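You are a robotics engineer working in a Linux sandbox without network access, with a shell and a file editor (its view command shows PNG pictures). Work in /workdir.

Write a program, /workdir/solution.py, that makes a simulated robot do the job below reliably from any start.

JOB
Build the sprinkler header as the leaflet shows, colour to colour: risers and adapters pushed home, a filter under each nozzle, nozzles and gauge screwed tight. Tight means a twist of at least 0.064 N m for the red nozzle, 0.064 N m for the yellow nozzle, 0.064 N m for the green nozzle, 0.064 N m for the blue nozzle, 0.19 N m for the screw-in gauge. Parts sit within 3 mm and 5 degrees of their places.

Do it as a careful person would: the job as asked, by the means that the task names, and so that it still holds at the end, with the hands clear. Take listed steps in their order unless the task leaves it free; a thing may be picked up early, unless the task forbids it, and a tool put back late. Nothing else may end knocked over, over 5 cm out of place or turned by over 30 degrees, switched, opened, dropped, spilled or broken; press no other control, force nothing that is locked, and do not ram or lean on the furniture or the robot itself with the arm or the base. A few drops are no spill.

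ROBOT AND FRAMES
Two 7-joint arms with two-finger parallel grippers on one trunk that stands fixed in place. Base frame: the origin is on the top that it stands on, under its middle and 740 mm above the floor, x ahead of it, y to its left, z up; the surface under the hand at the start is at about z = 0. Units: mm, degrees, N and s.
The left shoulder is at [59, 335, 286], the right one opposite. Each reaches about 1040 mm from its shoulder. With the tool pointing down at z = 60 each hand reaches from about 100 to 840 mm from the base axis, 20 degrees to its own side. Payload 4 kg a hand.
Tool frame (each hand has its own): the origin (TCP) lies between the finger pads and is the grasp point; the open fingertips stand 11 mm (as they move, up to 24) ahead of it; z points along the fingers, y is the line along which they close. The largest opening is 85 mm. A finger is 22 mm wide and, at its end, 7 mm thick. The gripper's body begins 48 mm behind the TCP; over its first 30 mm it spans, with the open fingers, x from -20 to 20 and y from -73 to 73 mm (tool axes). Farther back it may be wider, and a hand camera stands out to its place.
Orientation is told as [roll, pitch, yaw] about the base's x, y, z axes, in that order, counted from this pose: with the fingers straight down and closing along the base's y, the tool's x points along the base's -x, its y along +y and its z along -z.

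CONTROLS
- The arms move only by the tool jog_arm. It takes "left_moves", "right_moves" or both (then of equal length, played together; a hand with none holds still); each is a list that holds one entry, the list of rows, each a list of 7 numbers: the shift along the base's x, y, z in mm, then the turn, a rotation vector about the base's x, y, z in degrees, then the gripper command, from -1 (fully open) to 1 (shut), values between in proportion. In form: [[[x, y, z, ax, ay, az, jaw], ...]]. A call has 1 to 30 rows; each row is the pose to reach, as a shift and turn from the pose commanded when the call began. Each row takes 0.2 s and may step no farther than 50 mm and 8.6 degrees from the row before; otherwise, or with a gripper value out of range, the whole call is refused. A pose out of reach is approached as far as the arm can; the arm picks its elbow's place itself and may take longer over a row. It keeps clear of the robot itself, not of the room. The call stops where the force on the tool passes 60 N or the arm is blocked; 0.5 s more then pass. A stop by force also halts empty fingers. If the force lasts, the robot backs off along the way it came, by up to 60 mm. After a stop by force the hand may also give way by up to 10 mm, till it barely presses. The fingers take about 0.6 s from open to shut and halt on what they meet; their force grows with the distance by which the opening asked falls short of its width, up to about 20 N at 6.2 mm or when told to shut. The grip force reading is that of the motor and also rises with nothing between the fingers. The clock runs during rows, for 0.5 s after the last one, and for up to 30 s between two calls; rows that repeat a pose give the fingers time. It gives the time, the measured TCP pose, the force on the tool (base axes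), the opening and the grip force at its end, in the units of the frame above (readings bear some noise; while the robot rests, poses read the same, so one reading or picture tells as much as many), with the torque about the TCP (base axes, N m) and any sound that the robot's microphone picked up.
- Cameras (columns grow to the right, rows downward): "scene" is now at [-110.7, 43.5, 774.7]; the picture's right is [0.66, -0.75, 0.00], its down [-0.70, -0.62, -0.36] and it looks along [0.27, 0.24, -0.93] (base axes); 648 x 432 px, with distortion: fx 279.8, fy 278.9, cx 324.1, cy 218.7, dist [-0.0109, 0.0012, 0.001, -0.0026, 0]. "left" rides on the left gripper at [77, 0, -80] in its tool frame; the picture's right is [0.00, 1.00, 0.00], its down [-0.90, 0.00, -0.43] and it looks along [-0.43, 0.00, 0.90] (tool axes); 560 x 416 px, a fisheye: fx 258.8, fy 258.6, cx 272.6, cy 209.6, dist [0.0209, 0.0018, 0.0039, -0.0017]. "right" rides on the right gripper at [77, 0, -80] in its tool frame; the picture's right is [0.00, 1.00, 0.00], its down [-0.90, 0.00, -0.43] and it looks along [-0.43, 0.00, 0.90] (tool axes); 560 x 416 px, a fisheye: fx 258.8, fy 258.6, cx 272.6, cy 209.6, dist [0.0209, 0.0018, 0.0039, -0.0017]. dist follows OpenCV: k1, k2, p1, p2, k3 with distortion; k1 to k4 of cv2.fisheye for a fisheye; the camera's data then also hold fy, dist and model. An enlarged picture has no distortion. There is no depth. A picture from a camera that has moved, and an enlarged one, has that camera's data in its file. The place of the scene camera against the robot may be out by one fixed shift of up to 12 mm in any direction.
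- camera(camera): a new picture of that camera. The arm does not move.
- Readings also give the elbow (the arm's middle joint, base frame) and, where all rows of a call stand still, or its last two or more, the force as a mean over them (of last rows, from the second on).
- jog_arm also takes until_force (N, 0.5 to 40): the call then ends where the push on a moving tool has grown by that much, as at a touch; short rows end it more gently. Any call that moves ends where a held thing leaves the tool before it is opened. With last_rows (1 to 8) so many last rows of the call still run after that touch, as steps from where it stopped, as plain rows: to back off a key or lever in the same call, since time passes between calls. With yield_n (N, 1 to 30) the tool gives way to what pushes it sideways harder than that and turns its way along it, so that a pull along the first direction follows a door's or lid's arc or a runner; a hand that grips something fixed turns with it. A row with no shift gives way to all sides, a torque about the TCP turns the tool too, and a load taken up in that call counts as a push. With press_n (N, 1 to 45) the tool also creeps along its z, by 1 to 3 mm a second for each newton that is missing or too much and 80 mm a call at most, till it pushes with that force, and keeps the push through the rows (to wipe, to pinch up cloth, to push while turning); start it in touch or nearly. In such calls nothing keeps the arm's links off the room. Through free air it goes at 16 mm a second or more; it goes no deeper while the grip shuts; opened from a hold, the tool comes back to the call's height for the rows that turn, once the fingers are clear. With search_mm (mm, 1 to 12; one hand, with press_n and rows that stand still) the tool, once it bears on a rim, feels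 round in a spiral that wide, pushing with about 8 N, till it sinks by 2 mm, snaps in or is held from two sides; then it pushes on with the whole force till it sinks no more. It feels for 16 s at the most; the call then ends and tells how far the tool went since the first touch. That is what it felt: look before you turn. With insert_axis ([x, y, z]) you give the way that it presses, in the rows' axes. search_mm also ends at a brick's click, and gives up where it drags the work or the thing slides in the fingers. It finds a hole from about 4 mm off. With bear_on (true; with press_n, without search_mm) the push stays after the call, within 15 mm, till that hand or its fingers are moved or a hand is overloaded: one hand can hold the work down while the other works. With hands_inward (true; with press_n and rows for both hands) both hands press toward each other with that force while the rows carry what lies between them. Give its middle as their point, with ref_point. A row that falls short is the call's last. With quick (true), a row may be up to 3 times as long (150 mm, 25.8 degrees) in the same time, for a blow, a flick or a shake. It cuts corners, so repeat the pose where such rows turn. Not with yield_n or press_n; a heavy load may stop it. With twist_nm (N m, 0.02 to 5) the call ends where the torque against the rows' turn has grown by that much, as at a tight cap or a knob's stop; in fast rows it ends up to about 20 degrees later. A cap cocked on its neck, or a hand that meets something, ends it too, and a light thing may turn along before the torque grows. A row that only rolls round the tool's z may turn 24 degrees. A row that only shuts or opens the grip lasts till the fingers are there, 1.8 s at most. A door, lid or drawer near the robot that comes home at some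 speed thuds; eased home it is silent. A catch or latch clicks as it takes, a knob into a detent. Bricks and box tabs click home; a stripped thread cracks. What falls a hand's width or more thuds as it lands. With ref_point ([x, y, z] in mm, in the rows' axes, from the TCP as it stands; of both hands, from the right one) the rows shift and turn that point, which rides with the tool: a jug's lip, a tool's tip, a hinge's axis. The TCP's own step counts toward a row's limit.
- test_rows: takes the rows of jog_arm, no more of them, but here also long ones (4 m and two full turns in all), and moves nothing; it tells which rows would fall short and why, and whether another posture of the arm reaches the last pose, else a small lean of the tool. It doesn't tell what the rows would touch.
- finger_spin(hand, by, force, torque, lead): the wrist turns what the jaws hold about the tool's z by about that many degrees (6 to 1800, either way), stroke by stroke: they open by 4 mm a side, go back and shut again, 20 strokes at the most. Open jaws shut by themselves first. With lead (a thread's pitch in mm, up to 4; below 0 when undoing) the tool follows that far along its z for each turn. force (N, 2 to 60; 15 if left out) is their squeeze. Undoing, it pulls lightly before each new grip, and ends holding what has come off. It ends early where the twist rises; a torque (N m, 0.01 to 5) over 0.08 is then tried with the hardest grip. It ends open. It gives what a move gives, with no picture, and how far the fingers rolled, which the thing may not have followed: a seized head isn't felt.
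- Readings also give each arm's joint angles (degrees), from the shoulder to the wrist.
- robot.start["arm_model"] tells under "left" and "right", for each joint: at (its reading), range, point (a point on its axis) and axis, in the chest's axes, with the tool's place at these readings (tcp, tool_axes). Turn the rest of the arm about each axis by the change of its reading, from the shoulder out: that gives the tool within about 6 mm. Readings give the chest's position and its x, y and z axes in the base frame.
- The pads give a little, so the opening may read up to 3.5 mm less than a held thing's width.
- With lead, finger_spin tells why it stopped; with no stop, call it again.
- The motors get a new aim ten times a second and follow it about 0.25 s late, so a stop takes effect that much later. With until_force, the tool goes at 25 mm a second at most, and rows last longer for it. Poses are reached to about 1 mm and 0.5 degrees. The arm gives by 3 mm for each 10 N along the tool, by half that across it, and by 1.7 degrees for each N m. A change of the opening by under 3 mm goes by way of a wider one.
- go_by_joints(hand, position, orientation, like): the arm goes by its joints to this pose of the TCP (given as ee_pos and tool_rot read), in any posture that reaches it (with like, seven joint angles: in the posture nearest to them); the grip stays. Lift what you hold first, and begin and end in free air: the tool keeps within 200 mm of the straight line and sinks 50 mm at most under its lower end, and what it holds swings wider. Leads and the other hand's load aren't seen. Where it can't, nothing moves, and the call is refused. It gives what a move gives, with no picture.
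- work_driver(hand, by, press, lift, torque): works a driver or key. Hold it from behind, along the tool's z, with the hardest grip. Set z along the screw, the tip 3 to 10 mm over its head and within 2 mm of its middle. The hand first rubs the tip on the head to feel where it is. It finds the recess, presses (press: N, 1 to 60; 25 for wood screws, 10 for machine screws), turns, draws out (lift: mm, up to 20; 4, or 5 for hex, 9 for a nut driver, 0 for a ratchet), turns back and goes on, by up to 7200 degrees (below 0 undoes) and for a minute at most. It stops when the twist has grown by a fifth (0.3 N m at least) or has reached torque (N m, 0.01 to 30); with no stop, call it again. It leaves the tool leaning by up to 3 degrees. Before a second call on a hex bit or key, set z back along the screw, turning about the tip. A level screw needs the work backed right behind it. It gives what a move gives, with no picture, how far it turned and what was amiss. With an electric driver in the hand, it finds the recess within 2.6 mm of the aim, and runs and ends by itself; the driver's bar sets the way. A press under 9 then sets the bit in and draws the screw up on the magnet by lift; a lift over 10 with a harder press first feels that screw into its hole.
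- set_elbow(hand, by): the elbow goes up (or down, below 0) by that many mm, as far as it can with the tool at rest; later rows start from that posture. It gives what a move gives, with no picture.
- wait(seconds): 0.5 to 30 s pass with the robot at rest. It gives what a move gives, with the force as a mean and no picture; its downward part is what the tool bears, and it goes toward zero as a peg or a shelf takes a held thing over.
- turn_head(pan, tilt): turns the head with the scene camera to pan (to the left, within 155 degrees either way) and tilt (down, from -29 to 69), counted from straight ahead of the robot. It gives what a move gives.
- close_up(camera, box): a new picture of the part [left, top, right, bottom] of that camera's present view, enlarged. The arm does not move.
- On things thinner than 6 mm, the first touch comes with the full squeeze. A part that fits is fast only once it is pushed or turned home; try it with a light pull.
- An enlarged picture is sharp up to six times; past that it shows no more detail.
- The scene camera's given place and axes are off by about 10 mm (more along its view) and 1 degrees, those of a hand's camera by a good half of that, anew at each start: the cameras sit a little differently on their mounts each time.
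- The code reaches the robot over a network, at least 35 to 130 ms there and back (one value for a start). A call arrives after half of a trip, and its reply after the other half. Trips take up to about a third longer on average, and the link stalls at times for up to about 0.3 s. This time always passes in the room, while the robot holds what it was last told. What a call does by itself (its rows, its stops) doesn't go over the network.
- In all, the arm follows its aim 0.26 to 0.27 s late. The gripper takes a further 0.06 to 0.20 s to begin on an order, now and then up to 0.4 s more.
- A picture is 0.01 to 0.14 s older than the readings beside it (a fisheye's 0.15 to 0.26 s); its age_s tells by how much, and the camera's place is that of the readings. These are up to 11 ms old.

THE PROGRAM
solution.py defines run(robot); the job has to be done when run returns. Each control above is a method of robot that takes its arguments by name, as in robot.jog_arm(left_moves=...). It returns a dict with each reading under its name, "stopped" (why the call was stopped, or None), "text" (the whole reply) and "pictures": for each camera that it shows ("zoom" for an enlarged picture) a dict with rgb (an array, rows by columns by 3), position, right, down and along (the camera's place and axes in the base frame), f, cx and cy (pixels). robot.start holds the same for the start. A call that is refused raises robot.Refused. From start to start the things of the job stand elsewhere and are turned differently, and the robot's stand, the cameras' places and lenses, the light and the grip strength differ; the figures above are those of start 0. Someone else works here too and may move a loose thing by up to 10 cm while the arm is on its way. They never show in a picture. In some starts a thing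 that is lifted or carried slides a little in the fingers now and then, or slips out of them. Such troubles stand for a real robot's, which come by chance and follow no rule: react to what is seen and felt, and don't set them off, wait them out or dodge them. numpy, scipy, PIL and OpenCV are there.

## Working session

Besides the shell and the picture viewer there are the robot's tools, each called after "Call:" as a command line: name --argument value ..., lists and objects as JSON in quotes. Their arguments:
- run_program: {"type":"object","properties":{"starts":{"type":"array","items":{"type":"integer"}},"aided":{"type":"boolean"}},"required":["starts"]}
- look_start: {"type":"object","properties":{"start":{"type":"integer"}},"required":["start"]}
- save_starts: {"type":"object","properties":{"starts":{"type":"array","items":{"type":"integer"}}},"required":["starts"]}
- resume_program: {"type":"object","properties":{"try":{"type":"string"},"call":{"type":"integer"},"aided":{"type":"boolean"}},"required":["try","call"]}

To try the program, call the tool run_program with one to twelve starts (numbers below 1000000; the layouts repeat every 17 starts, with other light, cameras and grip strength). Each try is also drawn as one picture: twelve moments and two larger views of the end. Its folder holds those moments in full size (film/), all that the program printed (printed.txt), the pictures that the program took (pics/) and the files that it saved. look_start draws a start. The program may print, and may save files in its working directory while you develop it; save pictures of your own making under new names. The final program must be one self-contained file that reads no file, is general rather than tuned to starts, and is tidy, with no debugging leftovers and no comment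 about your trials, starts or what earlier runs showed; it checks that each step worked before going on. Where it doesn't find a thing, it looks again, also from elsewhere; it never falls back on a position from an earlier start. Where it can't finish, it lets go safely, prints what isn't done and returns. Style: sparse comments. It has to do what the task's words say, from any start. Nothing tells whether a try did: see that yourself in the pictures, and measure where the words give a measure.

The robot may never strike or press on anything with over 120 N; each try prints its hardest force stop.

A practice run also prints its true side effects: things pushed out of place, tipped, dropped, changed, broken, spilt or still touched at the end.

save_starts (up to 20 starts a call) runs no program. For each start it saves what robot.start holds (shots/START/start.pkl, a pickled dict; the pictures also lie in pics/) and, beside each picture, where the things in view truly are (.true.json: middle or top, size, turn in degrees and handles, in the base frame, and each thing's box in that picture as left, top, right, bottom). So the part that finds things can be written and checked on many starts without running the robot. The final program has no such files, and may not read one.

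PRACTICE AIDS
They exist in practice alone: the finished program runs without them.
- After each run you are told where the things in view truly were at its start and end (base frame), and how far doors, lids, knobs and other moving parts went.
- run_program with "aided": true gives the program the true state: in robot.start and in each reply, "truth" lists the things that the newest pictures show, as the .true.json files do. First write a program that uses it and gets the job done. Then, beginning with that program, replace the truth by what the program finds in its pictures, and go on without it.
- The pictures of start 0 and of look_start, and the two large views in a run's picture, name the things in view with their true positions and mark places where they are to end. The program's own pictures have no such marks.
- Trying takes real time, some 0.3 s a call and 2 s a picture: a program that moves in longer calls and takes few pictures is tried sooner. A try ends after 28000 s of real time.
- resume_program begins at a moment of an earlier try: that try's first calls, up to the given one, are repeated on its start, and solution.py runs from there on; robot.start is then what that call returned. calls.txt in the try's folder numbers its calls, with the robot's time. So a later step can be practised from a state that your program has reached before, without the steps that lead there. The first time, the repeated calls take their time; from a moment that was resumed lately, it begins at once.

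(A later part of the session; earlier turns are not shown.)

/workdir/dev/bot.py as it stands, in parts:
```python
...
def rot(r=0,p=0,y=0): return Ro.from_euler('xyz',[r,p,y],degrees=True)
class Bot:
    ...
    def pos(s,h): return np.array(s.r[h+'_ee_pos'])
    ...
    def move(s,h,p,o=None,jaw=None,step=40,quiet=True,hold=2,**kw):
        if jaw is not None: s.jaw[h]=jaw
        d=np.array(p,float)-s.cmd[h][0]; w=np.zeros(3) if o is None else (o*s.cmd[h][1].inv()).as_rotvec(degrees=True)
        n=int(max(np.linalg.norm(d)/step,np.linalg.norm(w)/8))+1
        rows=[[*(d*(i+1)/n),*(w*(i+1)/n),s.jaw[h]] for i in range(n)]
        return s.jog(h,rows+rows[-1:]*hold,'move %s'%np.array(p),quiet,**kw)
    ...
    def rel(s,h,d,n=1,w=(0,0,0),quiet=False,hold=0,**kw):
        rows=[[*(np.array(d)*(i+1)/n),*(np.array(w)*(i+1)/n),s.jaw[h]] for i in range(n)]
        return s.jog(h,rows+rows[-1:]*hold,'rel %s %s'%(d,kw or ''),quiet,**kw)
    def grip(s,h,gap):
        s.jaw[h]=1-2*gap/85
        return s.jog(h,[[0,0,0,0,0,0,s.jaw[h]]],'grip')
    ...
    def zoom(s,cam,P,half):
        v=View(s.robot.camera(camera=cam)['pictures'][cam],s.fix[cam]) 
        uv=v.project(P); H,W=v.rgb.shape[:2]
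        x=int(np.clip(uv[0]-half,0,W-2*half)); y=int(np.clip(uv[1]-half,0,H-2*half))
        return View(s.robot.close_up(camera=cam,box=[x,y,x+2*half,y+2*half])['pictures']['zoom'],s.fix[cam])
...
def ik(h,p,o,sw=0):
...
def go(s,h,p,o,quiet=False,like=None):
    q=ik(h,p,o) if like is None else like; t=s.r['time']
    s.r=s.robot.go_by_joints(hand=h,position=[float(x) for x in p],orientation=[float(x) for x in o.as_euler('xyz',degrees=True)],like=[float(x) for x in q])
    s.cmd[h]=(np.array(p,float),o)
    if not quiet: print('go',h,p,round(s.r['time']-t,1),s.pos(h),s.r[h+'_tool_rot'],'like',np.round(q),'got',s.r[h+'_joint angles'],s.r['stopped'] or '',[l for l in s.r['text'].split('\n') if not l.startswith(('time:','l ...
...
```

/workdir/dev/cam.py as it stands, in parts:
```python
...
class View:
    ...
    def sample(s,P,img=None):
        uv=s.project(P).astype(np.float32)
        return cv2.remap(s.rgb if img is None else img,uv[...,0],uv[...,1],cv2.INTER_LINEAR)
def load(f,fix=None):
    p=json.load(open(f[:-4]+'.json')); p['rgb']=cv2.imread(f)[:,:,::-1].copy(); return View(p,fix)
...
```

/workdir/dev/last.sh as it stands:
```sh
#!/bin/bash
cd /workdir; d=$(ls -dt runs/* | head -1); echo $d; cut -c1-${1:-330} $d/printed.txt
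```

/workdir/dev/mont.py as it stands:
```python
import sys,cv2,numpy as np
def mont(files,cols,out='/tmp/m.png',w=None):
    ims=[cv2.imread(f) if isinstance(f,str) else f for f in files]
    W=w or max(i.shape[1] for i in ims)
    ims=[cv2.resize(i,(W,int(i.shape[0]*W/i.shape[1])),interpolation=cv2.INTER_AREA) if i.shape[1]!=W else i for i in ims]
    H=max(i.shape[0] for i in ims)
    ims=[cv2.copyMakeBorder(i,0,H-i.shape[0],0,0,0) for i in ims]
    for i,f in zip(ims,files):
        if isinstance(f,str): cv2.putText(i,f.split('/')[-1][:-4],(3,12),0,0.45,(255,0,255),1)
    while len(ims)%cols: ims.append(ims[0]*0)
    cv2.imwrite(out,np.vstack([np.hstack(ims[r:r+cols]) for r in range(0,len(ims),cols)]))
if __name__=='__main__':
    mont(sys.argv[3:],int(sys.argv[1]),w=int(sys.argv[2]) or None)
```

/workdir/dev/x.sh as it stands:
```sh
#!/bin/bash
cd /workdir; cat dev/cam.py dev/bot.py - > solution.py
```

```bash
cd /workdir; dev/last.sh 260 | head -9 ; d=$(ls -dt runs/* | head -1); python3 dev/mont.py 3 560 $(ls $d/pics/*right.png | tail -n +2); tail -1 $d/calls.txt
```

```text
runs/010_start6
go left [300, 600, 300] 14.2 [300.2 600.2 300.4] [-0.1, 0.1, -0.1] like [ -48.    8.    0.   99.    0.   73. -132.] got [-43.9, 8.4, 5.5, 98.7, -0.8, 73.2, -130.4]  
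go right [330, -100, 300] 5.8 [ 329.3 -100.3  299.7] [0.0, -0.2, -179.9] like [ 40.   7.   0. 100.  -0.  73. -40.] got [41.8, 7.5, 1.8, 99.9, -0.3, 72.8, -39.8]  
go right [330, -100, 300] 2.4 [330.6 -99.8 299.6] [-0.1, -34.9, -179.8] like [ 27.  29.   0.  79. -16. 103. -26.] got [26.9, 29.2, -0.3, 79.3, -15.4, 102.8, -26.2]  
go right [400, -200, 400] 2.5 [ 399.7 -200.5  399.9] [-0.1, -54.8, 135.2] like [ -5.  31.   0.  72. -37. 119. -45.] got [-9.8, 31.0, -7.5, 71.9, -34.5, 117.5, -47.8]  
go left [400, 150, 300] 15.1 [400.2 150.5 299.8] [0.0, -0.1, 0.2] like [ 28.  11.   0.  95.   0.  74. 152.] got [24.2, 11.5, -4.3, 95.0, 1.0, 73.5, 151.1]  
go right [400, -150, 330] 2.7 [ 400.1 -149.8  329.6] [-0.4, -65.3, 90.4] like [-16.  19.   0. 117. -61.  83. -43.] got [-17.8, 18.7, -1.3, 117.1, -61.0, 82.8, -42.3]  
grip 44.3 [400.2, 150.5, 299.8] [0.0, -0.1, 0.2] F [0.5, 0.3, -0.6] T [-0.03, -0.02, -0.02] gap 27.3 0.0  
go left [400, 150, 300] 5.4 [400.1 150.1 299.7] [0.0, -0.2, 90.1] like [28. 11.  0. 95.  0. 74. 62.] got [29.1, 11.4, 1.5, 95.0, -0.1, 73.7, 62.3]  
21 91.5 s go_by_joints
```

View /tmp/m.png

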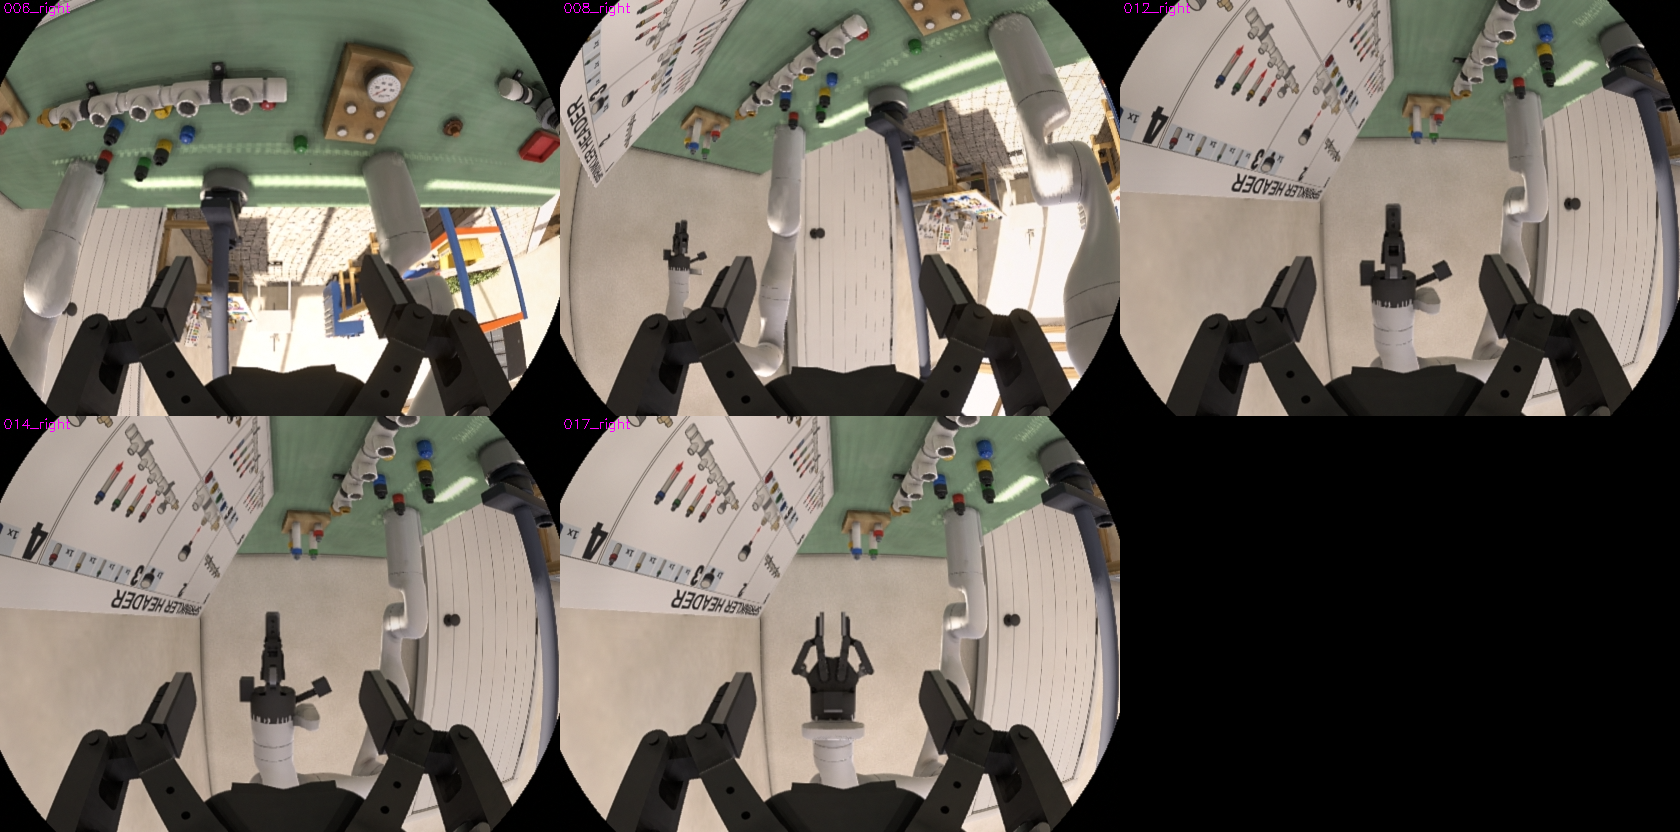

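```bash
cd /workdir; cat > /tmp/e.py <<'E'
exec(open('/workdir/dev/cam.py').read())
D='/workdir/runs/010_start6/pics/'
def rect(f,o,u,ext,zr,sc):
    v=load(D+f); a=np.arange(-ext,ext,1/sc); z=np.arange(zr[1],zr[0],-1/sc); A,Z=np.meshgrid(a,z)
    I=v.sample(np.array(o)+A[...,None]*np.array(u)+Z[...,None]*np.array([0,0,1.]))[:,:,::-1].copy()
    I=(255*(I/255.)**.6).astype(np.uint8)
    for x in range(-100,101,50): cv2.line(I,(int((x+ext)*sc),0),(int((x+ext)*sc),999),(255,0,255),1)
    for z in range(0,300,50): cv2.line(I,(0,int((zr[1]-z)*sc)),(999,int((zr[1]-z)*sc)),(255,0,255),1); cv2.putText(I,str(z),(0,int((zr[1]-z)*sc)),0,.4,(0,0,255))
    return I
cv2.imwrite('/tmp/m.png',np.hstack([rect('014_right.png',[400,150,300],[1,0,0],125,(-40,220),1.6),rect('017_right.png',[400,150,300],[1,0,0],125,(-40,220),1.6),rect('006_right.png',[0,0,0],[0,1,0],125,(-40,220),1.6),rect('012_right.png',[0,0,0],[.35,.94,0],125,(-40,220),1.6)]))
E
python3 /tmp/e.py
dev/x.sh <<'E'
def run(robot):
    b=Bot(robot); L='left'; R='right'
    b.go(L,[400,300,330],rot(0,0,90),quiet=True)
    b.move(R,[300,-220,280],rot(0,0,90)); b.go(R,[280,-50,300],rot(),quiet=True)
    def pick(x,y,z,gap):
        b.go(R,[x,y,270],rot(),quiet=True); b.grip(R,gap); b.go(R,[x,y,z+35],rot(),quiet=True); b.move(R,[x,y,z],rot(),quiet=False,step=15)
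        b.grip(R,0); b.rel(R,[0,0,25],3,quiet=True); b.move(R,[x,y,270])
        b.zoom(R,b.pos(R)-[0,0,15],60)
    def push(z,n,d,lim):
        b.go(R,[*S,270],rot(),quiet=True); b.go(R,[*S,z],rot(),quiet=True); b.zoom(R,b.pos(R)-[0,0,25],70)
        for i in range(n): 
            b.rel(R,[0,0,-d],1,hold=1,quiet=True); print(b.pos(R),b.r['right_ft_force'],'heard' in b.r['text'])
            if b.r['right_ft_force'][2]>lim: break
        b.zoom(R,b.pos(R)-[0,0,25],70)
    S=[251,-61]
    pick(186,174,43,50); push(215,14,2.5,22); b.grip(R,50); b.move(R,[*S,270])
    pick(229.7,-209,57,30); push(249,14,2.5,4); b.grip(R,30); b.move(R,[*S,250]); b.zoom(R,[*S,200],60); b.move(R,[*S,270])
    pick(154,45,29,50); push(245,12,2,4)
E
```

```text
(no output)
```

View /tmp/m.png

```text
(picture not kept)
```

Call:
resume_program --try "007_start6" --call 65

```text
start 6: the program crashed; ended at 339 s after 36 calls; force stops 0; side effects: none; picture: runs/011_start6/film.png
truly, at the start (base frame, mm): filter screen middle [184.0, -205.0, 27.0], turned -94.0 degrees; filter screen middle [180.0, -251.0, 27.0], turned -94.0 degrees; filter screen middle [230.0, -209.0, 27.0], turned -94.0 degrees; filter screen middle [226.0, -254.0, 27.0], turned -94.0 degrees; red-collared riser middle [274.0, 397.0, 43.0], turned -95.0 degrees; red spray adapter middle [110.0, 239.0, 24.0], turned -99.0 degrees; red nozzle middle [219.0, -92.0, 13.0], turned -126.0 degrees; yellow-collared riser middle [339.0, 451.0, 52.0], turned -95.0 degrees; yellow spray adapter middle [124.0, 98.0, 24.0], turned -92.0 degrees; yellow nozzle middle [214.0, 71.0, 13.0], turned -55.0 degrees; green-collared riser middle [279.0, 457.0, 61.0], turned -95.0 degrees; green spray adapter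 middle [80.0, 159.0, 24.0], turned -118.0 degrees; green nozzle middle [125.0, -148.0, 13.0], turned -101.0 degrees; blue-collared riser middle [334.0, 392.0, 70.0], turned -95.0 degrees; blue spray adapter middle [186.0, 174.0, 24.0], turned -70.0 degrees; blue nozzle middle [154.0, 45.0, 13.0], turned -60.0 degrees
truly, at the end (base frame, mm): filter screen middle [184.0, -205.0, 27.0], turned -95.0 degrees; filter screen middle [180.0, -251.0, 27.0], turned -95.0 degrees; filter screen middle [230.0, -209.0, 27.0], turned -95.0 degrees; filter screen middle [226.0, -255.0, 27.0], turned -95.0 degrees; red-collared riser middle [274.0, 397.0, 43.0], turned -95.0 degrees; red spray adapter middle [110.0, 239.0, 24.0], turned -99.0 degrees; red nozzle middle [219.0, -92.0, 13.0], turned -126.0 degrees; yellow-collared riser middle [339.0, 451.0, 52.0], turned -95.0 degrees; yellow spray adapter middle [124.0, 98.0, 24.0], turned -92.0 degrees; yellow nozzle middle [214.0, 71.0, 13.0], turned -55.0 degrees; green-collared riser middle [279.0, 457.0, 61.0], turned -95.0 degrees; green spray adapter middle [80.0, 159.0, 24.0], turned -118.0 degrees; green nozzle middle [125.0, -148.0, 13.0], turned -101.0 degrees; blue-collared riser middle [251.0, -60.0, 107.0], turned -96.0 degrees; blue spray adapter middle [251.0, -60.0, 176.0], turned -70.0 degrees; blue nozzle middle [154.0, 45.0, 13.0], turned -60.0 degrees
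.6, -0.6, 0.4] T [-0.03, 0.02, 0.05] gap 50.1 0.0  
grip 309.8 [186.2, 173.7, 42.7] [-0.1, -0.1, 0.2] F [0.3, -0.9, 0.5] T [0.01, 0.03, 0.02] gap 27.2 30.9  
[251.2 -61.1 211.7] [0.2, 1.7, 0.4] False
[251.4 -60.9 209.2] [-0.1, 0.2, 0.1] False
[251.2 -60.8 207.5] [0.6, -0.1, 0.6] False
[251.3 -60.7 207.2] [-0.1, 0.1, 3.4] False
[251.1 -60.7 203.7] [0.9, 0.7, 3.7] False
[251.3 -60.7 201. ] [-0.3, -0.5, 2.4] False
[250.8 -61.2 200. ] [0.9, 0.0, 6.1] False
[251.  -60.9 199.1] [-0.6, -0.4, 9.5] False
[251.1 -60.4 197.9] [-1.4, -0.4, 11.5] False
[251.2 -60.  194.4] [0.2, -0.7, 9.6] True
[251.1 -59.5 194.1] [-0.7, -0.8, 15.5] False
[251.8 -59.3 193.9] [-0.1, -1.8, 22.1] False
grip 330.9 [251.7, -59.5, 193.9] [0.2, -0.4, 0.3] F [0.4, -0.5, -0.7] T [0.01, 0.01, 0.01] gap 50.1 0.1  
grip 335.5 [229.3, -209.6, 269.8] [0.0, 0.0, -0.1] F [0.3, -0.2, 0.0] T [0.01, 0.0, 0.0] gap 29.9 0.1  
4.8, 34.2, 24.6, 106.4]
right_elbow: [197.1, -338.3, 681.9]
right hand out of reach, approached as far as the arm can: row 1 (row 1: joint 4 at its end (1 is at the shoulder); short by 9.0 mm and 0.0 degrees)
right joints allow a turn about the tool's z of: [300.0, -140.0]
chest position: [-0.1, 0.1, 285.8]
chest axes: [[1.0, 0.0, 0.0], [0.0, 1.0, 0.0], [0.0, 0.0, 1.0]]
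head pan, tilt: [4.2, 67.5]
Traceback (most recent call last):
  File "solution.py", line 145, in run
    pick(229.7,-209,57,30); push(249,14,2.5,4); b.grip(R,30); b.move(R,[*S,250]); b.zoom(R,[*S,200],60); b.move(R,[*S,270])
    ~~~~^^^^^^^^^^^^^^^^^^
  File "solution.py", line 134, in pick
    b.go(R,[x,y,270],rot(),quiet=True); b.grip(R,gap); b.go(R,[x,y,z+35],rot(),quiet=True); b.move(R,[x,y,z],rot(),quiet=False,step=15)
                                                                                            ~~~~~~^^^^^^^^^^^^^^^^^^^^^^^^^^^^^^^^^^^^^
  File "solution.py", line 86, in move
    return s.jog(h,rows+rows[-1:]*hold,'move %s'%np.array(p),quiet,**kw)
           ~~~~~^^^^^^^^^^^^^^^^^^^^^^^^^^^^^^^^^^^^^^^^^^^^^^^^^^^^^^^^
  File "solution.py", line 76, in jog
    if 'out of reach' in s.r['text'] or 'blocked' in s.r['text']: print(s.r['text'][-400:]); raise SystemError
                                                                                             ^^^^^^^^^^^^^^^^^
SystemError
```

```bash
cd /workdir; dev/last.sh 200 | head -28 ; d=$(ls -dt runs/* | head -1); python3 dev/mont.py 5 400 $d/pics/*zoom.png; tail -1 $d/calls.txt
```

```text
runs/011_start6
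grip 304.8 [185.8, 174.1, 270.0] [-0.1, -0.1, 0.2] F [-0.1, 0.0, 1.2] T [-0.01, -0.01, 0.03] gap 50.5 0.1  
move [186 174  43] 308.6 [185.4, 173.5, 42.4] [-0.2, -0.1, 0.2] F [0.6, -0.6, 0.4] T [-0.03, 0.02, 0.05] gap 50.1 0.0  
grip 309.8 [186.2, 173.7, 42.7] [-0.1, -0.1, 0.2] F [0.3, -0.9, 0.5] T [0.01, 0.03, 0.02] gap 27.2 30.9  
[251.2 -61.1 211.7] [0.2, 1.7, 0.4] False
[251.4 -60.9 209.2] [-0.1, 0.2, 0.1] False
[251.2 -60.8 207.5] [0.6, -0.1, 0.6] False
[251.3 -60.7 207.2] [-0.1, 0.1, 3.4] False
[251.1 -60.7 203.7] [0.9, 0.7, 3.7] False
[251.3 -60.7 201. ] [-0.3, -0.5, 2.4] False
[250.8 -61.2 200. ] [0.9, 0.0, 6.1] False
[251.  -60.9 199.1] [-0.6, -0.4, 9.5] False
[251.1 -60.4 197.9] [-1.4, -0.4, 11.5] False
[251.2 -60.  194.4] [0.2, -0.7, 9.6] True
[251.1 -59.5 194.1] [-0.7, -0.8, 15.5] False
[251.8 -59.3 193.9] [-0.1, -1.8, 22.1] False
grip 330.9 [251.7, -59.5, 193.9] [0.2, -0.4, 0.3] F [0.4, -0.5, -0.7] T [0.01, 0.01, 0.01] gap 50.1 0.1  
grip 335.5 [229.3, -209.6, 269.8] [0.0, 0.0, -0.1] F [0.3, -0.2, 0.0] T [0.01, 0.0, 0.0] gap 29.9 0.1  
4.8, 34.2, 24.6, 106.4]
right_elbow: [197.1, -338.3, 681.9]
right hand out of reach, approached as far as the arm can: row 1 (row 1: joint 4 at its end (1 is at the shoulder); short by 9.0 mm and 0.0 degrees)
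right joints allow a turn about the tool's z of: [300.0, -140.0]
chest position: [-0.1, 0.1, 285.8]
chest axes: [[1.0, 0.0, 0.0], [0.0, 1.0, 0.0], [0.0, 0.0, 1.0]]
head pan, tilt: [4.2, 67.5]
Traceback (most recent call last):
101 339.3 s jog_arm
```

```bash
cd /workdir
dev/x.sh <<'E'
def run(robot):
    b=Bot(robot); L='left'; R='left'
    b.go('right',[350,-450,300],rot(0,0,0),quiet=True)
    def pick(x,y,z,gap):
        b.go(R,[x,y,270],rot(),quiet=True); b.grip(R,gap); b.go(R,[x,y,z+35],rot(),quiet=True); b.zoom(R,[x,y,z-20],50); b.move(R,[x,y,z],rot(),quiet=False,step=15)
        b.grip(R,0); b.rel(R,[0,0,25],3,quiet=True); b.move(R,[x,y,270])
        b.zoom(R,b.pos(R)-[0,0,20],60)
    def push(z,n,d,lim):
        b.go(R,[*S,270],rot(),quiet=True); b.go(R,[*S,z],rot(),quiet=True); b.zoom(R,b.pos(R)-[0,0,35],60)
        for i in range(n): 
            b.rel(R,[0,0,-d],1,hold=1,quiet=True); print(b.pos(R),b.r['left_ft_force'],'heard' in b.r['text'])
            if b.r['left_ft_force'][2]>lim: break
        b.zoom(R,b.pos(R)-[0,0,25],60)
    S=[250.8,-61]
    b.go(R,[300,50,300],rot(),quiet=True)
    pick(229.7,-210,57,30); push(249,14,2.5,3); b.grip(R,30); b.move(R,[*S,250]); b.zoom(R,[*S,200],50); b.move(R,[*S,270])
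    pick(154,44,29,50); push(245,12,2,4)
E
```

```text
(no output)
```

Call:
resume_program --try "011_start6" --call 99

```text
start 6: the program ran to its end; ended at 412 s after 64 calls; force stops 0; side effects: sh nozzle blue is still touched; picture: runs/012_start6/film.png
truly, at the start (base frame, mm): filter screen middle [184.0, -205.0, 27.0], turned -94.0 degrees; filter screen middle [180.0, -251.0, 27.0], turned -94.0 degrees; filter screen middle [230.0, -209.0, 27.0], turned -94.0 degrees; filter screen middle [226.0, -254.0, 27.0], turned -94.0 degrees; red-collared riser middle [274.0, 397.0, 43.0], turned -95.0 degrees; red spray adapter middle [110.0, 239.0, 24.0], turned -99.0 degrees; red nozzle middle [219.0, -92.0, 13.0], turned -126.0 degrees; yellow-collared riser middle [339.0, 451.0, 52.0], turned -95.0 degrees; yellow spray adapter middle [124.0, 98.0, 24.0], turned -92.0 degrees; yellow nozzle middle [214.0, 71.0, 13.0], turned -55.0 degrees; green-collared riser middle [279.0, 457.0, 61.0], turned -95.0 degrees; green spray adapter middle [80.0, 159.0, 24.0], turned -118.0 degrees; green nozzle middle [125.0, -148.0, 13.0], turned -101.0 degrees; blue-collared riser middle [334.0, 392.0, 70.0], turned -95.0 degrees; blue spray adapter middle [186.0, 174.0, 24.0], turned -70.0 degrees; blue nozzle middle [154.0, 45.0, 13.0], turned -60.0 degrees
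truly, at the end (base frame, mm): filter screen middle [184.0, -205.0, 27.0], turned -95.0 degrees; filter screen middle [180.0, -251.0, 27.0], turned -95.0 degrees; filter screen middle [226.0, -255.0, 27.0], turned -95.0 degrees; red-collared riser middle [274.0, 397.0, 43.0], turned -95.0 degrees; red spray adapter middle [110.0, 239.0, 24.0], turned -99.0 degrees; red nozzle middle [219.0, -92.0, 13.0], turned -126.0 degrees; yellow-collared riser middle [339.0, 451.0, 52.0], turned -95.0 degrees; yellow spray adapter middle [124.0, 98.0, 24.0], turned -92.0 degrees; yellow nozzle middle [214.0, 71.0, 13.0], turned -55.0 degrees; green-collared riser middle [279.0, 457.0, 61.0], turned -95.0 degrees; green spray adapter middle [80.0, 159.0, 24.0], turned -118.0 degrees; green nozzle middle [125.0, -148.0, 13.0], turned -101.0 degrees; blue-collared riser middle [250.0, -61.0, 107.0], turned -96.0 degrees; blue spray adapter middle [250.0, -62.0, 176.0], turned -70.0 degrees; blue nozzle middle [250.0, -61.0, 208.0], turned -60.0 degrees; screw-in gauge middle [250.0, 220.0, 76.0], turned -160.0 degrees
grip 358.3 [229.5, -210.2, 269.9] [0.1, -0.2, -0.2] F [-0.7, -0.2, 0.7] T [0.02, 0.0, 0.02] gap 30.2 0.1  
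move [ 229.7 -210.    57. ] 362.1 [229.5, -210.4, 57.9] [0.1, -0.2, -0.2] F [0.5, 0.3, -0.6] T [-0.03, -0.02, -0.02] gap 30.2 0.2  
grip 363.3 [229.5, -210.3, 58.1] [0.2, -0.2, -0.2] F [0.0, 0.5, 0.4] T [0.01, -0.01, 0.0] gap 13.7 31.2  
[251.  -60.9 246. ] [1.2, 0.5, 0.6] False
[250.9 -60.8 244.3] [-0.2, -0.2, -0.8] False
[250.9 -60.9 241.5] [0.6, -0.6, 0.7] False
[250.9 -60.8 239.3] [-0.2, -0.2, 0.2] False
[251.1 -61.1 236.7] [1.0, -0.4, 0.3] False
[250.2 -61.  234.8] [-0.3, 0.4, 0.5] False
[250.  -60.9 232. ] [0.6, 0.3, 0.8] False
[249.9 -60.6 229.6] [0.3, -0.1, 0.4] False
[250.2 -60.9 226.7] [0.3, 0.0, -1.0] False
[250.6 -61.4 224.9] [0.6, -1.1, 2.5] False
[250.8 -61.8 224.8] [-1.1, 0.6, 5.6] False
grip 382.4 [250.8, -61.6, 224.7] [-0.1, -0.2, -0.2] F [-0.6, -0.4, 0.2] T [0.02, 0.0, -0.01] gap 30.0 0.0  
grip 387.9 [154.2, 44.5, 269.8] [-0.1, -0.2, -0.2] F [0.2, -0.1, 0.5] T [-0.01, 0.0, 0.01] gap 50.3 0.1  
move [154  44  29] 392.6 [154.2, 44.9, 28.9] [0.0, -0.2, -0.1] F [-0.4, 0.6, 0.4] T [-0.02, 0.0, -0.04] gap 50.3 0.0  
grip 393.8 [154.2, 44.9, 28.8] [0.0, -0.2, -0.1] F [0.7, 0.3, 0.5] T [0.02, 0.0, -0.02] gap 24.4 31.1  
[250.5 -61.4 242.9] [0.6, -0.3, -0.1] False
[250.6 -61.4 242. ] [-1.0, 0.4, 0.4] False
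[250.6 -61.3 239.7] [-0.4, -0.3, -0.2] False
[250.5 -62.6 237.7] [-1.0, -0.7, -0.1] False
[250.7 -61.5 235.9] [-0.8, -0.6, 0.4] False
[250.7 -61.5 233.6] [0.3, 0.2, -0.1] False
[250.1 -61.5 231.5] [0.3, 1.1, 0.6] False
[250.4 -61.4 229.4] [0.1, 0.5, -0.3] False
[250.4 -61.3 227.4] [0.6, 0.1, 0.5] False
[250.4 -61.4 225.3] [0.1, 0.2, -0.4] False
[250.5 -61.2 224.5] [-0.4, 0.9, 3.0] False
[250.6 -61.4 224.5] [-0.1, 1.1, 6.4] False
```

```bash
cd /workdir; dev/last.sh 200 | head -8 ; d=$(ls -dt runs/* | head -1); python3 dev/mont.py 4 420 runs/011_start6/pics/*zoom.png $d/pics/*zoom.png; tail -1 $d/calls.txt
```

```text
runs/012_start6
grip 358.3 [229.5, -210.2, 269.9] [0.1, -0.2, -0.2] F [-0.7, -0.2, 0.7] T [0.02, 0.0, 0.02] gap 30.2 0.1  
move [ 229.7 -210.    57. ] 362.1 [229.5, -210.4, 57.9] [0.1, -0.2, -0.2] F [0.5, 0.3, -0.6] T [-0.03, -0.02, -0.02] gap 30.2 0.2  
grip 363.3 [229.5, -210.3, 58.1] [0.2, -0.2, -0.2] F [0.0, 0.5, 0.4] T [0.01, -0.01, 0.0] gap 13.7 31.2  
[251.  -60.9 246. ] [1.2, 0.5, 0.6] False
[250.9 -60.8 244.3] [-0.2, -0.2, -0.8] False
[250.9 -60.9 241.5] [0.6, -0.6, 0.7] False
[250.9 -60.8 239.3] [-0.2, -0.2, 0.2] False
163 412.4 s close_up
```

View /tmp/m.png

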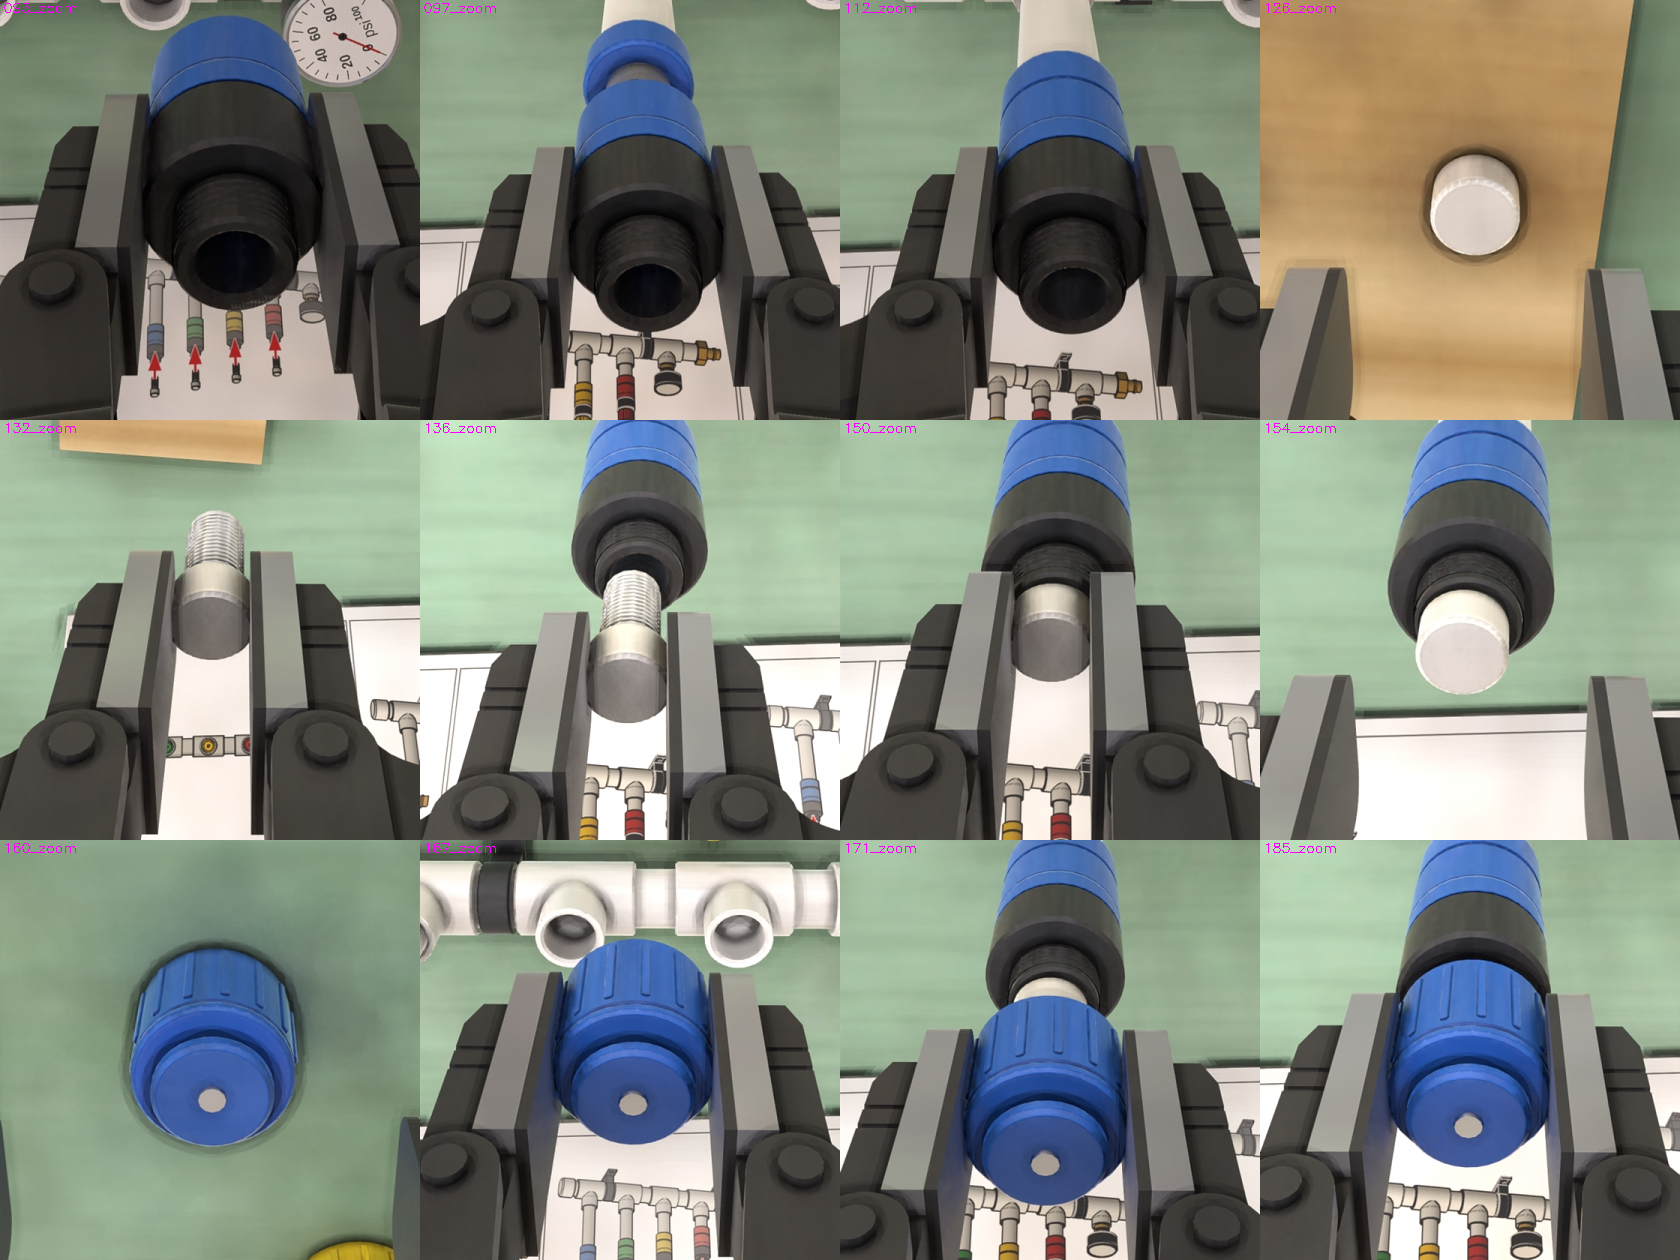

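```bash
cd /workdir
dev/x.sh <<'E'
def run(robot):
    b=Bot(robot); L='left'
    def p(t): r=b.r; print(t,r['time'],b.pos(L),r['left_tool_rot'],r['left_ft_force'],r['left_torque'][2],np.round(r['left_joint angles']).astype(int),(r['stopped'] or '')[:70],[l for l in r['text'].split('\n') if 'heard' in l] or '')
    def roll(a,dz=0,step=24,**k):
        n=int(np.ceil(abs(a)/step)); b.rel(L,[0,0,dz],n,w=[0,0,a],quiet=True,**k); p('roll %d'%a)
    roll(-30)
    for i in range(7):
        b.jaw[L]=1-2*34/85; b.rel(L,[0,0,0],quiet=True)
        roll(240)
        v=b.zoom(L,b.pos(L)-[0,0,10],45)
        b.jaw[L]=1; b.rel(L,[0,0,0],quiet=True)
        roll(-240,twist_nm=0.06,press_n=3)
        if b.r['stopped']: break
    for i in range(10): 
        b.rel(L,[0,0,0],1,w=[0,0,-4],quiet=True,hold=3); p('step')
E
```

```text
(no output)
```

Call:
resume_program --try "012_start6" --call 163

```text
start 6: the program ran to its end; ended at 496 s after 41 calls; force stops 0; side effects: sh nozzle blue is still touched; picture: runs/013_start6/film.png
truly, at the start (base frame, mm): filter screen middle [184.0, -205.0, 27.0], turned -94.0 degrees; filter screen middle [180.0, -251.0, 27.0], turned -94.0 degrees; filter screen middle [230.0, -209.0, 27.0], turned -94.0 degrees; filter screen middle [226.0, -254.0, 27.0], turned -94.0 degrees; red-collared riser middle [274.0, 397.0, 43.0], turned -95.0 degrees; red spray adapter middle [110.0, 239.0, 24.0], turned -99.0 degrees; red nozzle middle [219.0, -92.0, 13.0], turned -126.0 degrees; yellow-collared riser middle [339.0, 451.0, 52.0], turned -95.0 degrees; yellow spray adapter middle [124.0, 98.0, 24.0], turned -92.0 degrees; yellow nozzle middle [214.0, 71.0, 13.0], turned -55.0 degrees; green-collared riser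 middle [279.0, 457.0, 61.0], turned -95.0 degrees; green spray adapter middle [80.0, 159.0, 24.0], turned -118.0 degrees; green nozzle middle [125.0, -148.0, 13.0], turned -101.0 degrees; blue-collared riser middle [334.0, 392.0, 70.0], turned -95.0 degrees; blue spray adapter middle [186.0, 174.0, 24.0], turned -70.0 degrees; blue nozzle middle [154.0, 45.0, 13.0], turned -60.0 degrees
truly, at the end (base frame, mm): filter screen middle [184.0, -206.0, 27.0], turned -95.0 degrees; filter screen middle [180.0, -251.0, 27.0], turned -95.0 degrees; filter screen middle [226.0, -255.0, 27.0], turned -95.0 degrees; red-collared riser middle [274.0, 397.0, 43.0], turned -95.0 degrees; red spray adapter middle [110.0, 239.0, 24.0], turned -99.0 degrees; red nozzle middle [219.0, -92.0, 13.0], turned -126.0 degrees; yellow-collared riser middle [339.0, 451.0, 52.0], turned -95.0 degrees; yellow spray adapter middle [124.0, 98.0, 24.0], turned -92.0 degrees; yellow nozzle middle [214.0, 71.0, 13.0], turned -55.0 degrees; green-collared riser middle [279.0, 457.0, 61.0], turned -95.0 degrees; green spray adapter middle [80.0, 159.0, 24.0], turned -118.0 degrees; green nozzle middle [125.0, -148.0, 13.0], turned -101.0 degrees; blue-collared riser middle [251.0, -60.0, 107.0], turned -97.0 degrees; blue spray adapter middle [251.0, -61.0, 176.0], turned -114.0 degrees; blue nozzle middle [251.0, -61.0, 203.0], turned 113.0 degrees; screw-in gauge middle [250.0, 220.0, 76.0], turned -160.0 degrees
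0.9 -61.8 224.2] [-0.1, 0.0, -30.0] [-0.3, 2.4, 8.2] 0.01 [ 46  24 -25  95  11  64 136]  
roll 240 419.4 [250.7 -60.9 221.2] [0.2, 0.2, -149.9] [-0.6, 0.1, 0.1] -0.01 [112  44  86  98 -45  81 -50]  
roll -240 427.6 [250.8 -60.9 220.1] [0.2, 0.3, -30.4] [-0.3, 2.2, 3.0] 0.0 [ 73  22  13  96  -6  63 152]  
roll 240 433.1 [251.1 -60.5 219.6] [0.3, 0.1, -150.1] [-0.6, 0.3, 0.0] -0.03 [111  41  80  98 -41  77 -53]  
roll -240 441.1 [250.8 -60.2 218.7] [-0.1, 0.2, -30.2] [-0.3, 0.0, 0.5] -0.01 [ 70  22   9  96  -4  62 150]  
roll 240 446.4 [249.7 -60.9 217.5] [0.2, 0.0, -149.8] [-0.9, 0.9, -0.4] 0.01 [112  44  84  98 -45  80 -50]  
roll -240 454.5 [250.4 -60.6 217.3] [0.1, 0.0, -30.0] [0.1, -0.3, 2.6] 0.01 [ 73  22  12  97  -5  62 151]  
roll 240 459.9 [251.  -60.8 216.7] [0.0, -0.1, -149.9] [0.6, 0.7, -0.3] 0.0 [112  45  85  98 -45  81 -49]  
roll -240 468.1 [250.3 -60.4 216. ] [0.1, 0.0, -30.2] [0.3, 0.1, 1.8] -0.01 [ 73  22  13  97  -6  62 152]  
roll 240 473.4 [250.7 -60.7 214.9] [0.1, 0.2, -149.8] [0.6, 0.2, -0.2] -0.01 [111  43  82  98 -43  78 -52]  
rel [0, 0, 0] {'twist_nm': 0.06, 'press_n': 3} 481.8 [250.9, -60.4, 214.6] [-0.1, 0.2, -26.5] F [0.0, 1.4, 0.3] T [0.04, 0.02, -0.04] gap 24.5 30.7 stopped in row 10 (left hand): the torque grew by the amount 
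roll -240 481.8 [250.9 -60.4 214.6] [-0.1, 0.2, -26.5] [0.0, 1.4, 0.3] -0.04 [ 71  22  11  97  -5  62 147] stopped in row 10 (left hand): the torque grew by the amount asked; th 
step 483.1 [250.8 -60.3 214.6] [-0.1, 0.2, -29.9] [0.0, 0.4, 0.6] 0.03 [ 71  22  10  97  -4  62 150]  
step 484.5 [250.9 -60.3 214.6] [-0.1, 0.3, -33.8] [0.2, -0.7, -0.2] 0.03 [ 70  22   9  97  -4  62 154]  
step 485.9 [250.7 -60.3 214.6] [-0.1, 0.3, -38.0] [-0.3, 0.1, 0.1] 0.05 [ 69  22   8  97  -4  62 158]  
step 487.3 [250.7 -60.2 214.6] [-0.1, 0.3, -41.9] [-0.3, 0.9, -0.3] 0.02 [ 68  22   6  97  -3  62 161]  
step 488.7 [250.7 -60.2 214.6] [-0.1, 0.3, -46.1] [-0.7, 0.3, 0.6] 0.06 [ 68  22   5  96  -2  62 165]  
step 490.1 [251.1 -60.2 214.6] [-0.2, 0.3, -50.1] [0.1, 0.9, 0.4] 0.03 [ 67  22   4  96  -2  62 168]  
step 491.5 [251.  -60.1 214.6] [-0.2, 0.3, -54.0] [-0.3, -1.0, 0.0] 0.07 [ 66  22   3  96  -2  62 172]  
step 492.9 [250.9 -60.1 214.6] [-0.2, 0.3, -58.2] [-0.6, 0.1, -0.5] 0.07 [ 65  22   2  96  -1  62 176]  
step 494.3 [250.9 -60.1 214.6] [-0.1, 0.3, -61.9] [-1.1, -0.7, 0.2] 0.04 [ 58  23  -8  96   3  62 175]  
step 495.7 [251.4 -60.5 214.6] [-0.1, 0.4, -66.1] [-0.1, 0.1, -0.2] 0.02 [ 52  24 -17  96   7  62 175]
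```

```bash
cd /workdir; dev/last.sh 200 | head -12 ; d=$(ls -dt runs/* | head -1); python3 dev/mont.py 7 260 $d/pics/*zoom.png; tail -1 $d/calls.txt
```

```text
runs/013_start6
roll -30 413.4 [250.9 -61.8 224.2] [-0.1, 0.0, -30.0] [-0.3, 2.4, 8.2] 0.01 [ 46  24 -25  95  11  64 136]  
roll 240 419.4 [250.7 -60.9 221.2] [0.2, 0.2, -149.9] [-0.6, 0.1, 0.1] -0.01 [112  44  86  98 -45  81 -50]  
roll -240 427.6 [250.8 -60.9 220.1] [0.2, 0.3, -30.4] [-0.3, 2.2, 3.0] 0.0 [ 73  22  13  96  -6  63 152]  
roll 240 433.1 [251.1 -60.5 219.6] [0.3, 0.1, -150.1] [-0.6, 0.3, 0.0] -0.03 [111  41  80  98 -41  77 -53]  
roll -240 441.1 [250.8 -60.2 218.7] [-0.1, 0.2, -30.2] [-0.3, 0.0, 0.5] -0.01 [ 70  22   9  96  -4  62 150]  
roll 240 446.4 [249.7 -60.9 217.5] [0.2, 0.0, -149.8] [-0.9, 0.9, -0.4] 0.01 [112  44  84  98 -45  80 -50]  
roll -240 454.5 [250.4 -60.6 217.3] [0.1, 0.0, -30.0] [0.1, -0.3, 2.6] 0.01 [ 73  22  12  97  -5  62 151]  
roll 240 459.9 [251.  -60.8 216.7] [0.0, -0.1, -149.9] [0.6, 0.7, -0.3] 0.0 [112  45  85  98 -45  81 -49]  
roll -240 468.1 [250.3 -60.4 216. ] [0.1, 0.0, -30.2] [0.3, 0.1, 1.8] -0.01 [ 73  22  13  97  -6  62 152]  
roll 240 473.4 [250.7 -60.7 214.9] [0.1, 0.2, -149.8] [0.6, 0.2, -0.2] -0.01 [111  43  82  98 -43  78 -52]  
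rel [0, 0, 0] {'twist_nm': 0.06, 'press_n': 3} 481.8 [250.9, -60.4, 214.6] [-0.1, 0.2, -26.5] F [0.0, 1.4, 0.3] T [0.04, 0.02, -0.04] gap 24.5 30.7 stopped in row 10 (left hand): the torque grew by th
204 495.7 s jog_arm
```

```bash
cd /workdir
dev/x.sh <<'E'
def run(robot):
    b=Bot(robot); L='left'
    def p(t): r=b.r; print(t,r['time'],b.pos(L),r['left_tool_rot'],r['left_ft_force'],r['left_torque'][2],np.round(r['left_joint angles']).astype(int),(r['stopped'] or '')[:70],[l for l in r['text'].split('\n') if 'heard' in l or 'rolled' in l or 'strokes' in l] or '')
    def roll(a,dz=0,step=24,**k):
        n=int(np.ceil(abs(a)/step)); b.rel(L,[0,0,dz],n,w=[0,0,a],quiet=True,**k); p('roll %d %s %s'%(a,step,k))
    def tq(n=8,s=0.5):
        t=[]
        for i in range(n): b.r=robot.wait(seconds=s); t.append(b.r['left_torque'][2])
        print('tq',t,np.mean(t))
    def back():
        b.jaw[L]=1-2*34/85; b.rel(L,[0,0,0],quiet=True); b.go(L,[250.7,-60.5,219],rot(0,0,60),quiet=True)
        b.jaw[L]=1; b.rel(L,[0,0,0],quiet=True)
    tq()
    back(); tq(); tq(4,3)
    roll(-30,step=1); tq()
    roll(-30,step=2,twist_nm=.08); tq(4)
    back()
    roll(-60,step=5,twist_nm=.08); tq(4)
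    roll(-40,step=20,twist_nm=.08); tq(4)
    back()
    b.r=robot.finger_spin(hand=L,by=240,force=30,torque=0.09,lead=1.5); p('spin')
    b.r=robot.finger_spin(hand=L,by=120,force=30,torque=0.07,lead=1.5); p('spin')
E
```

```text
(no output)
```

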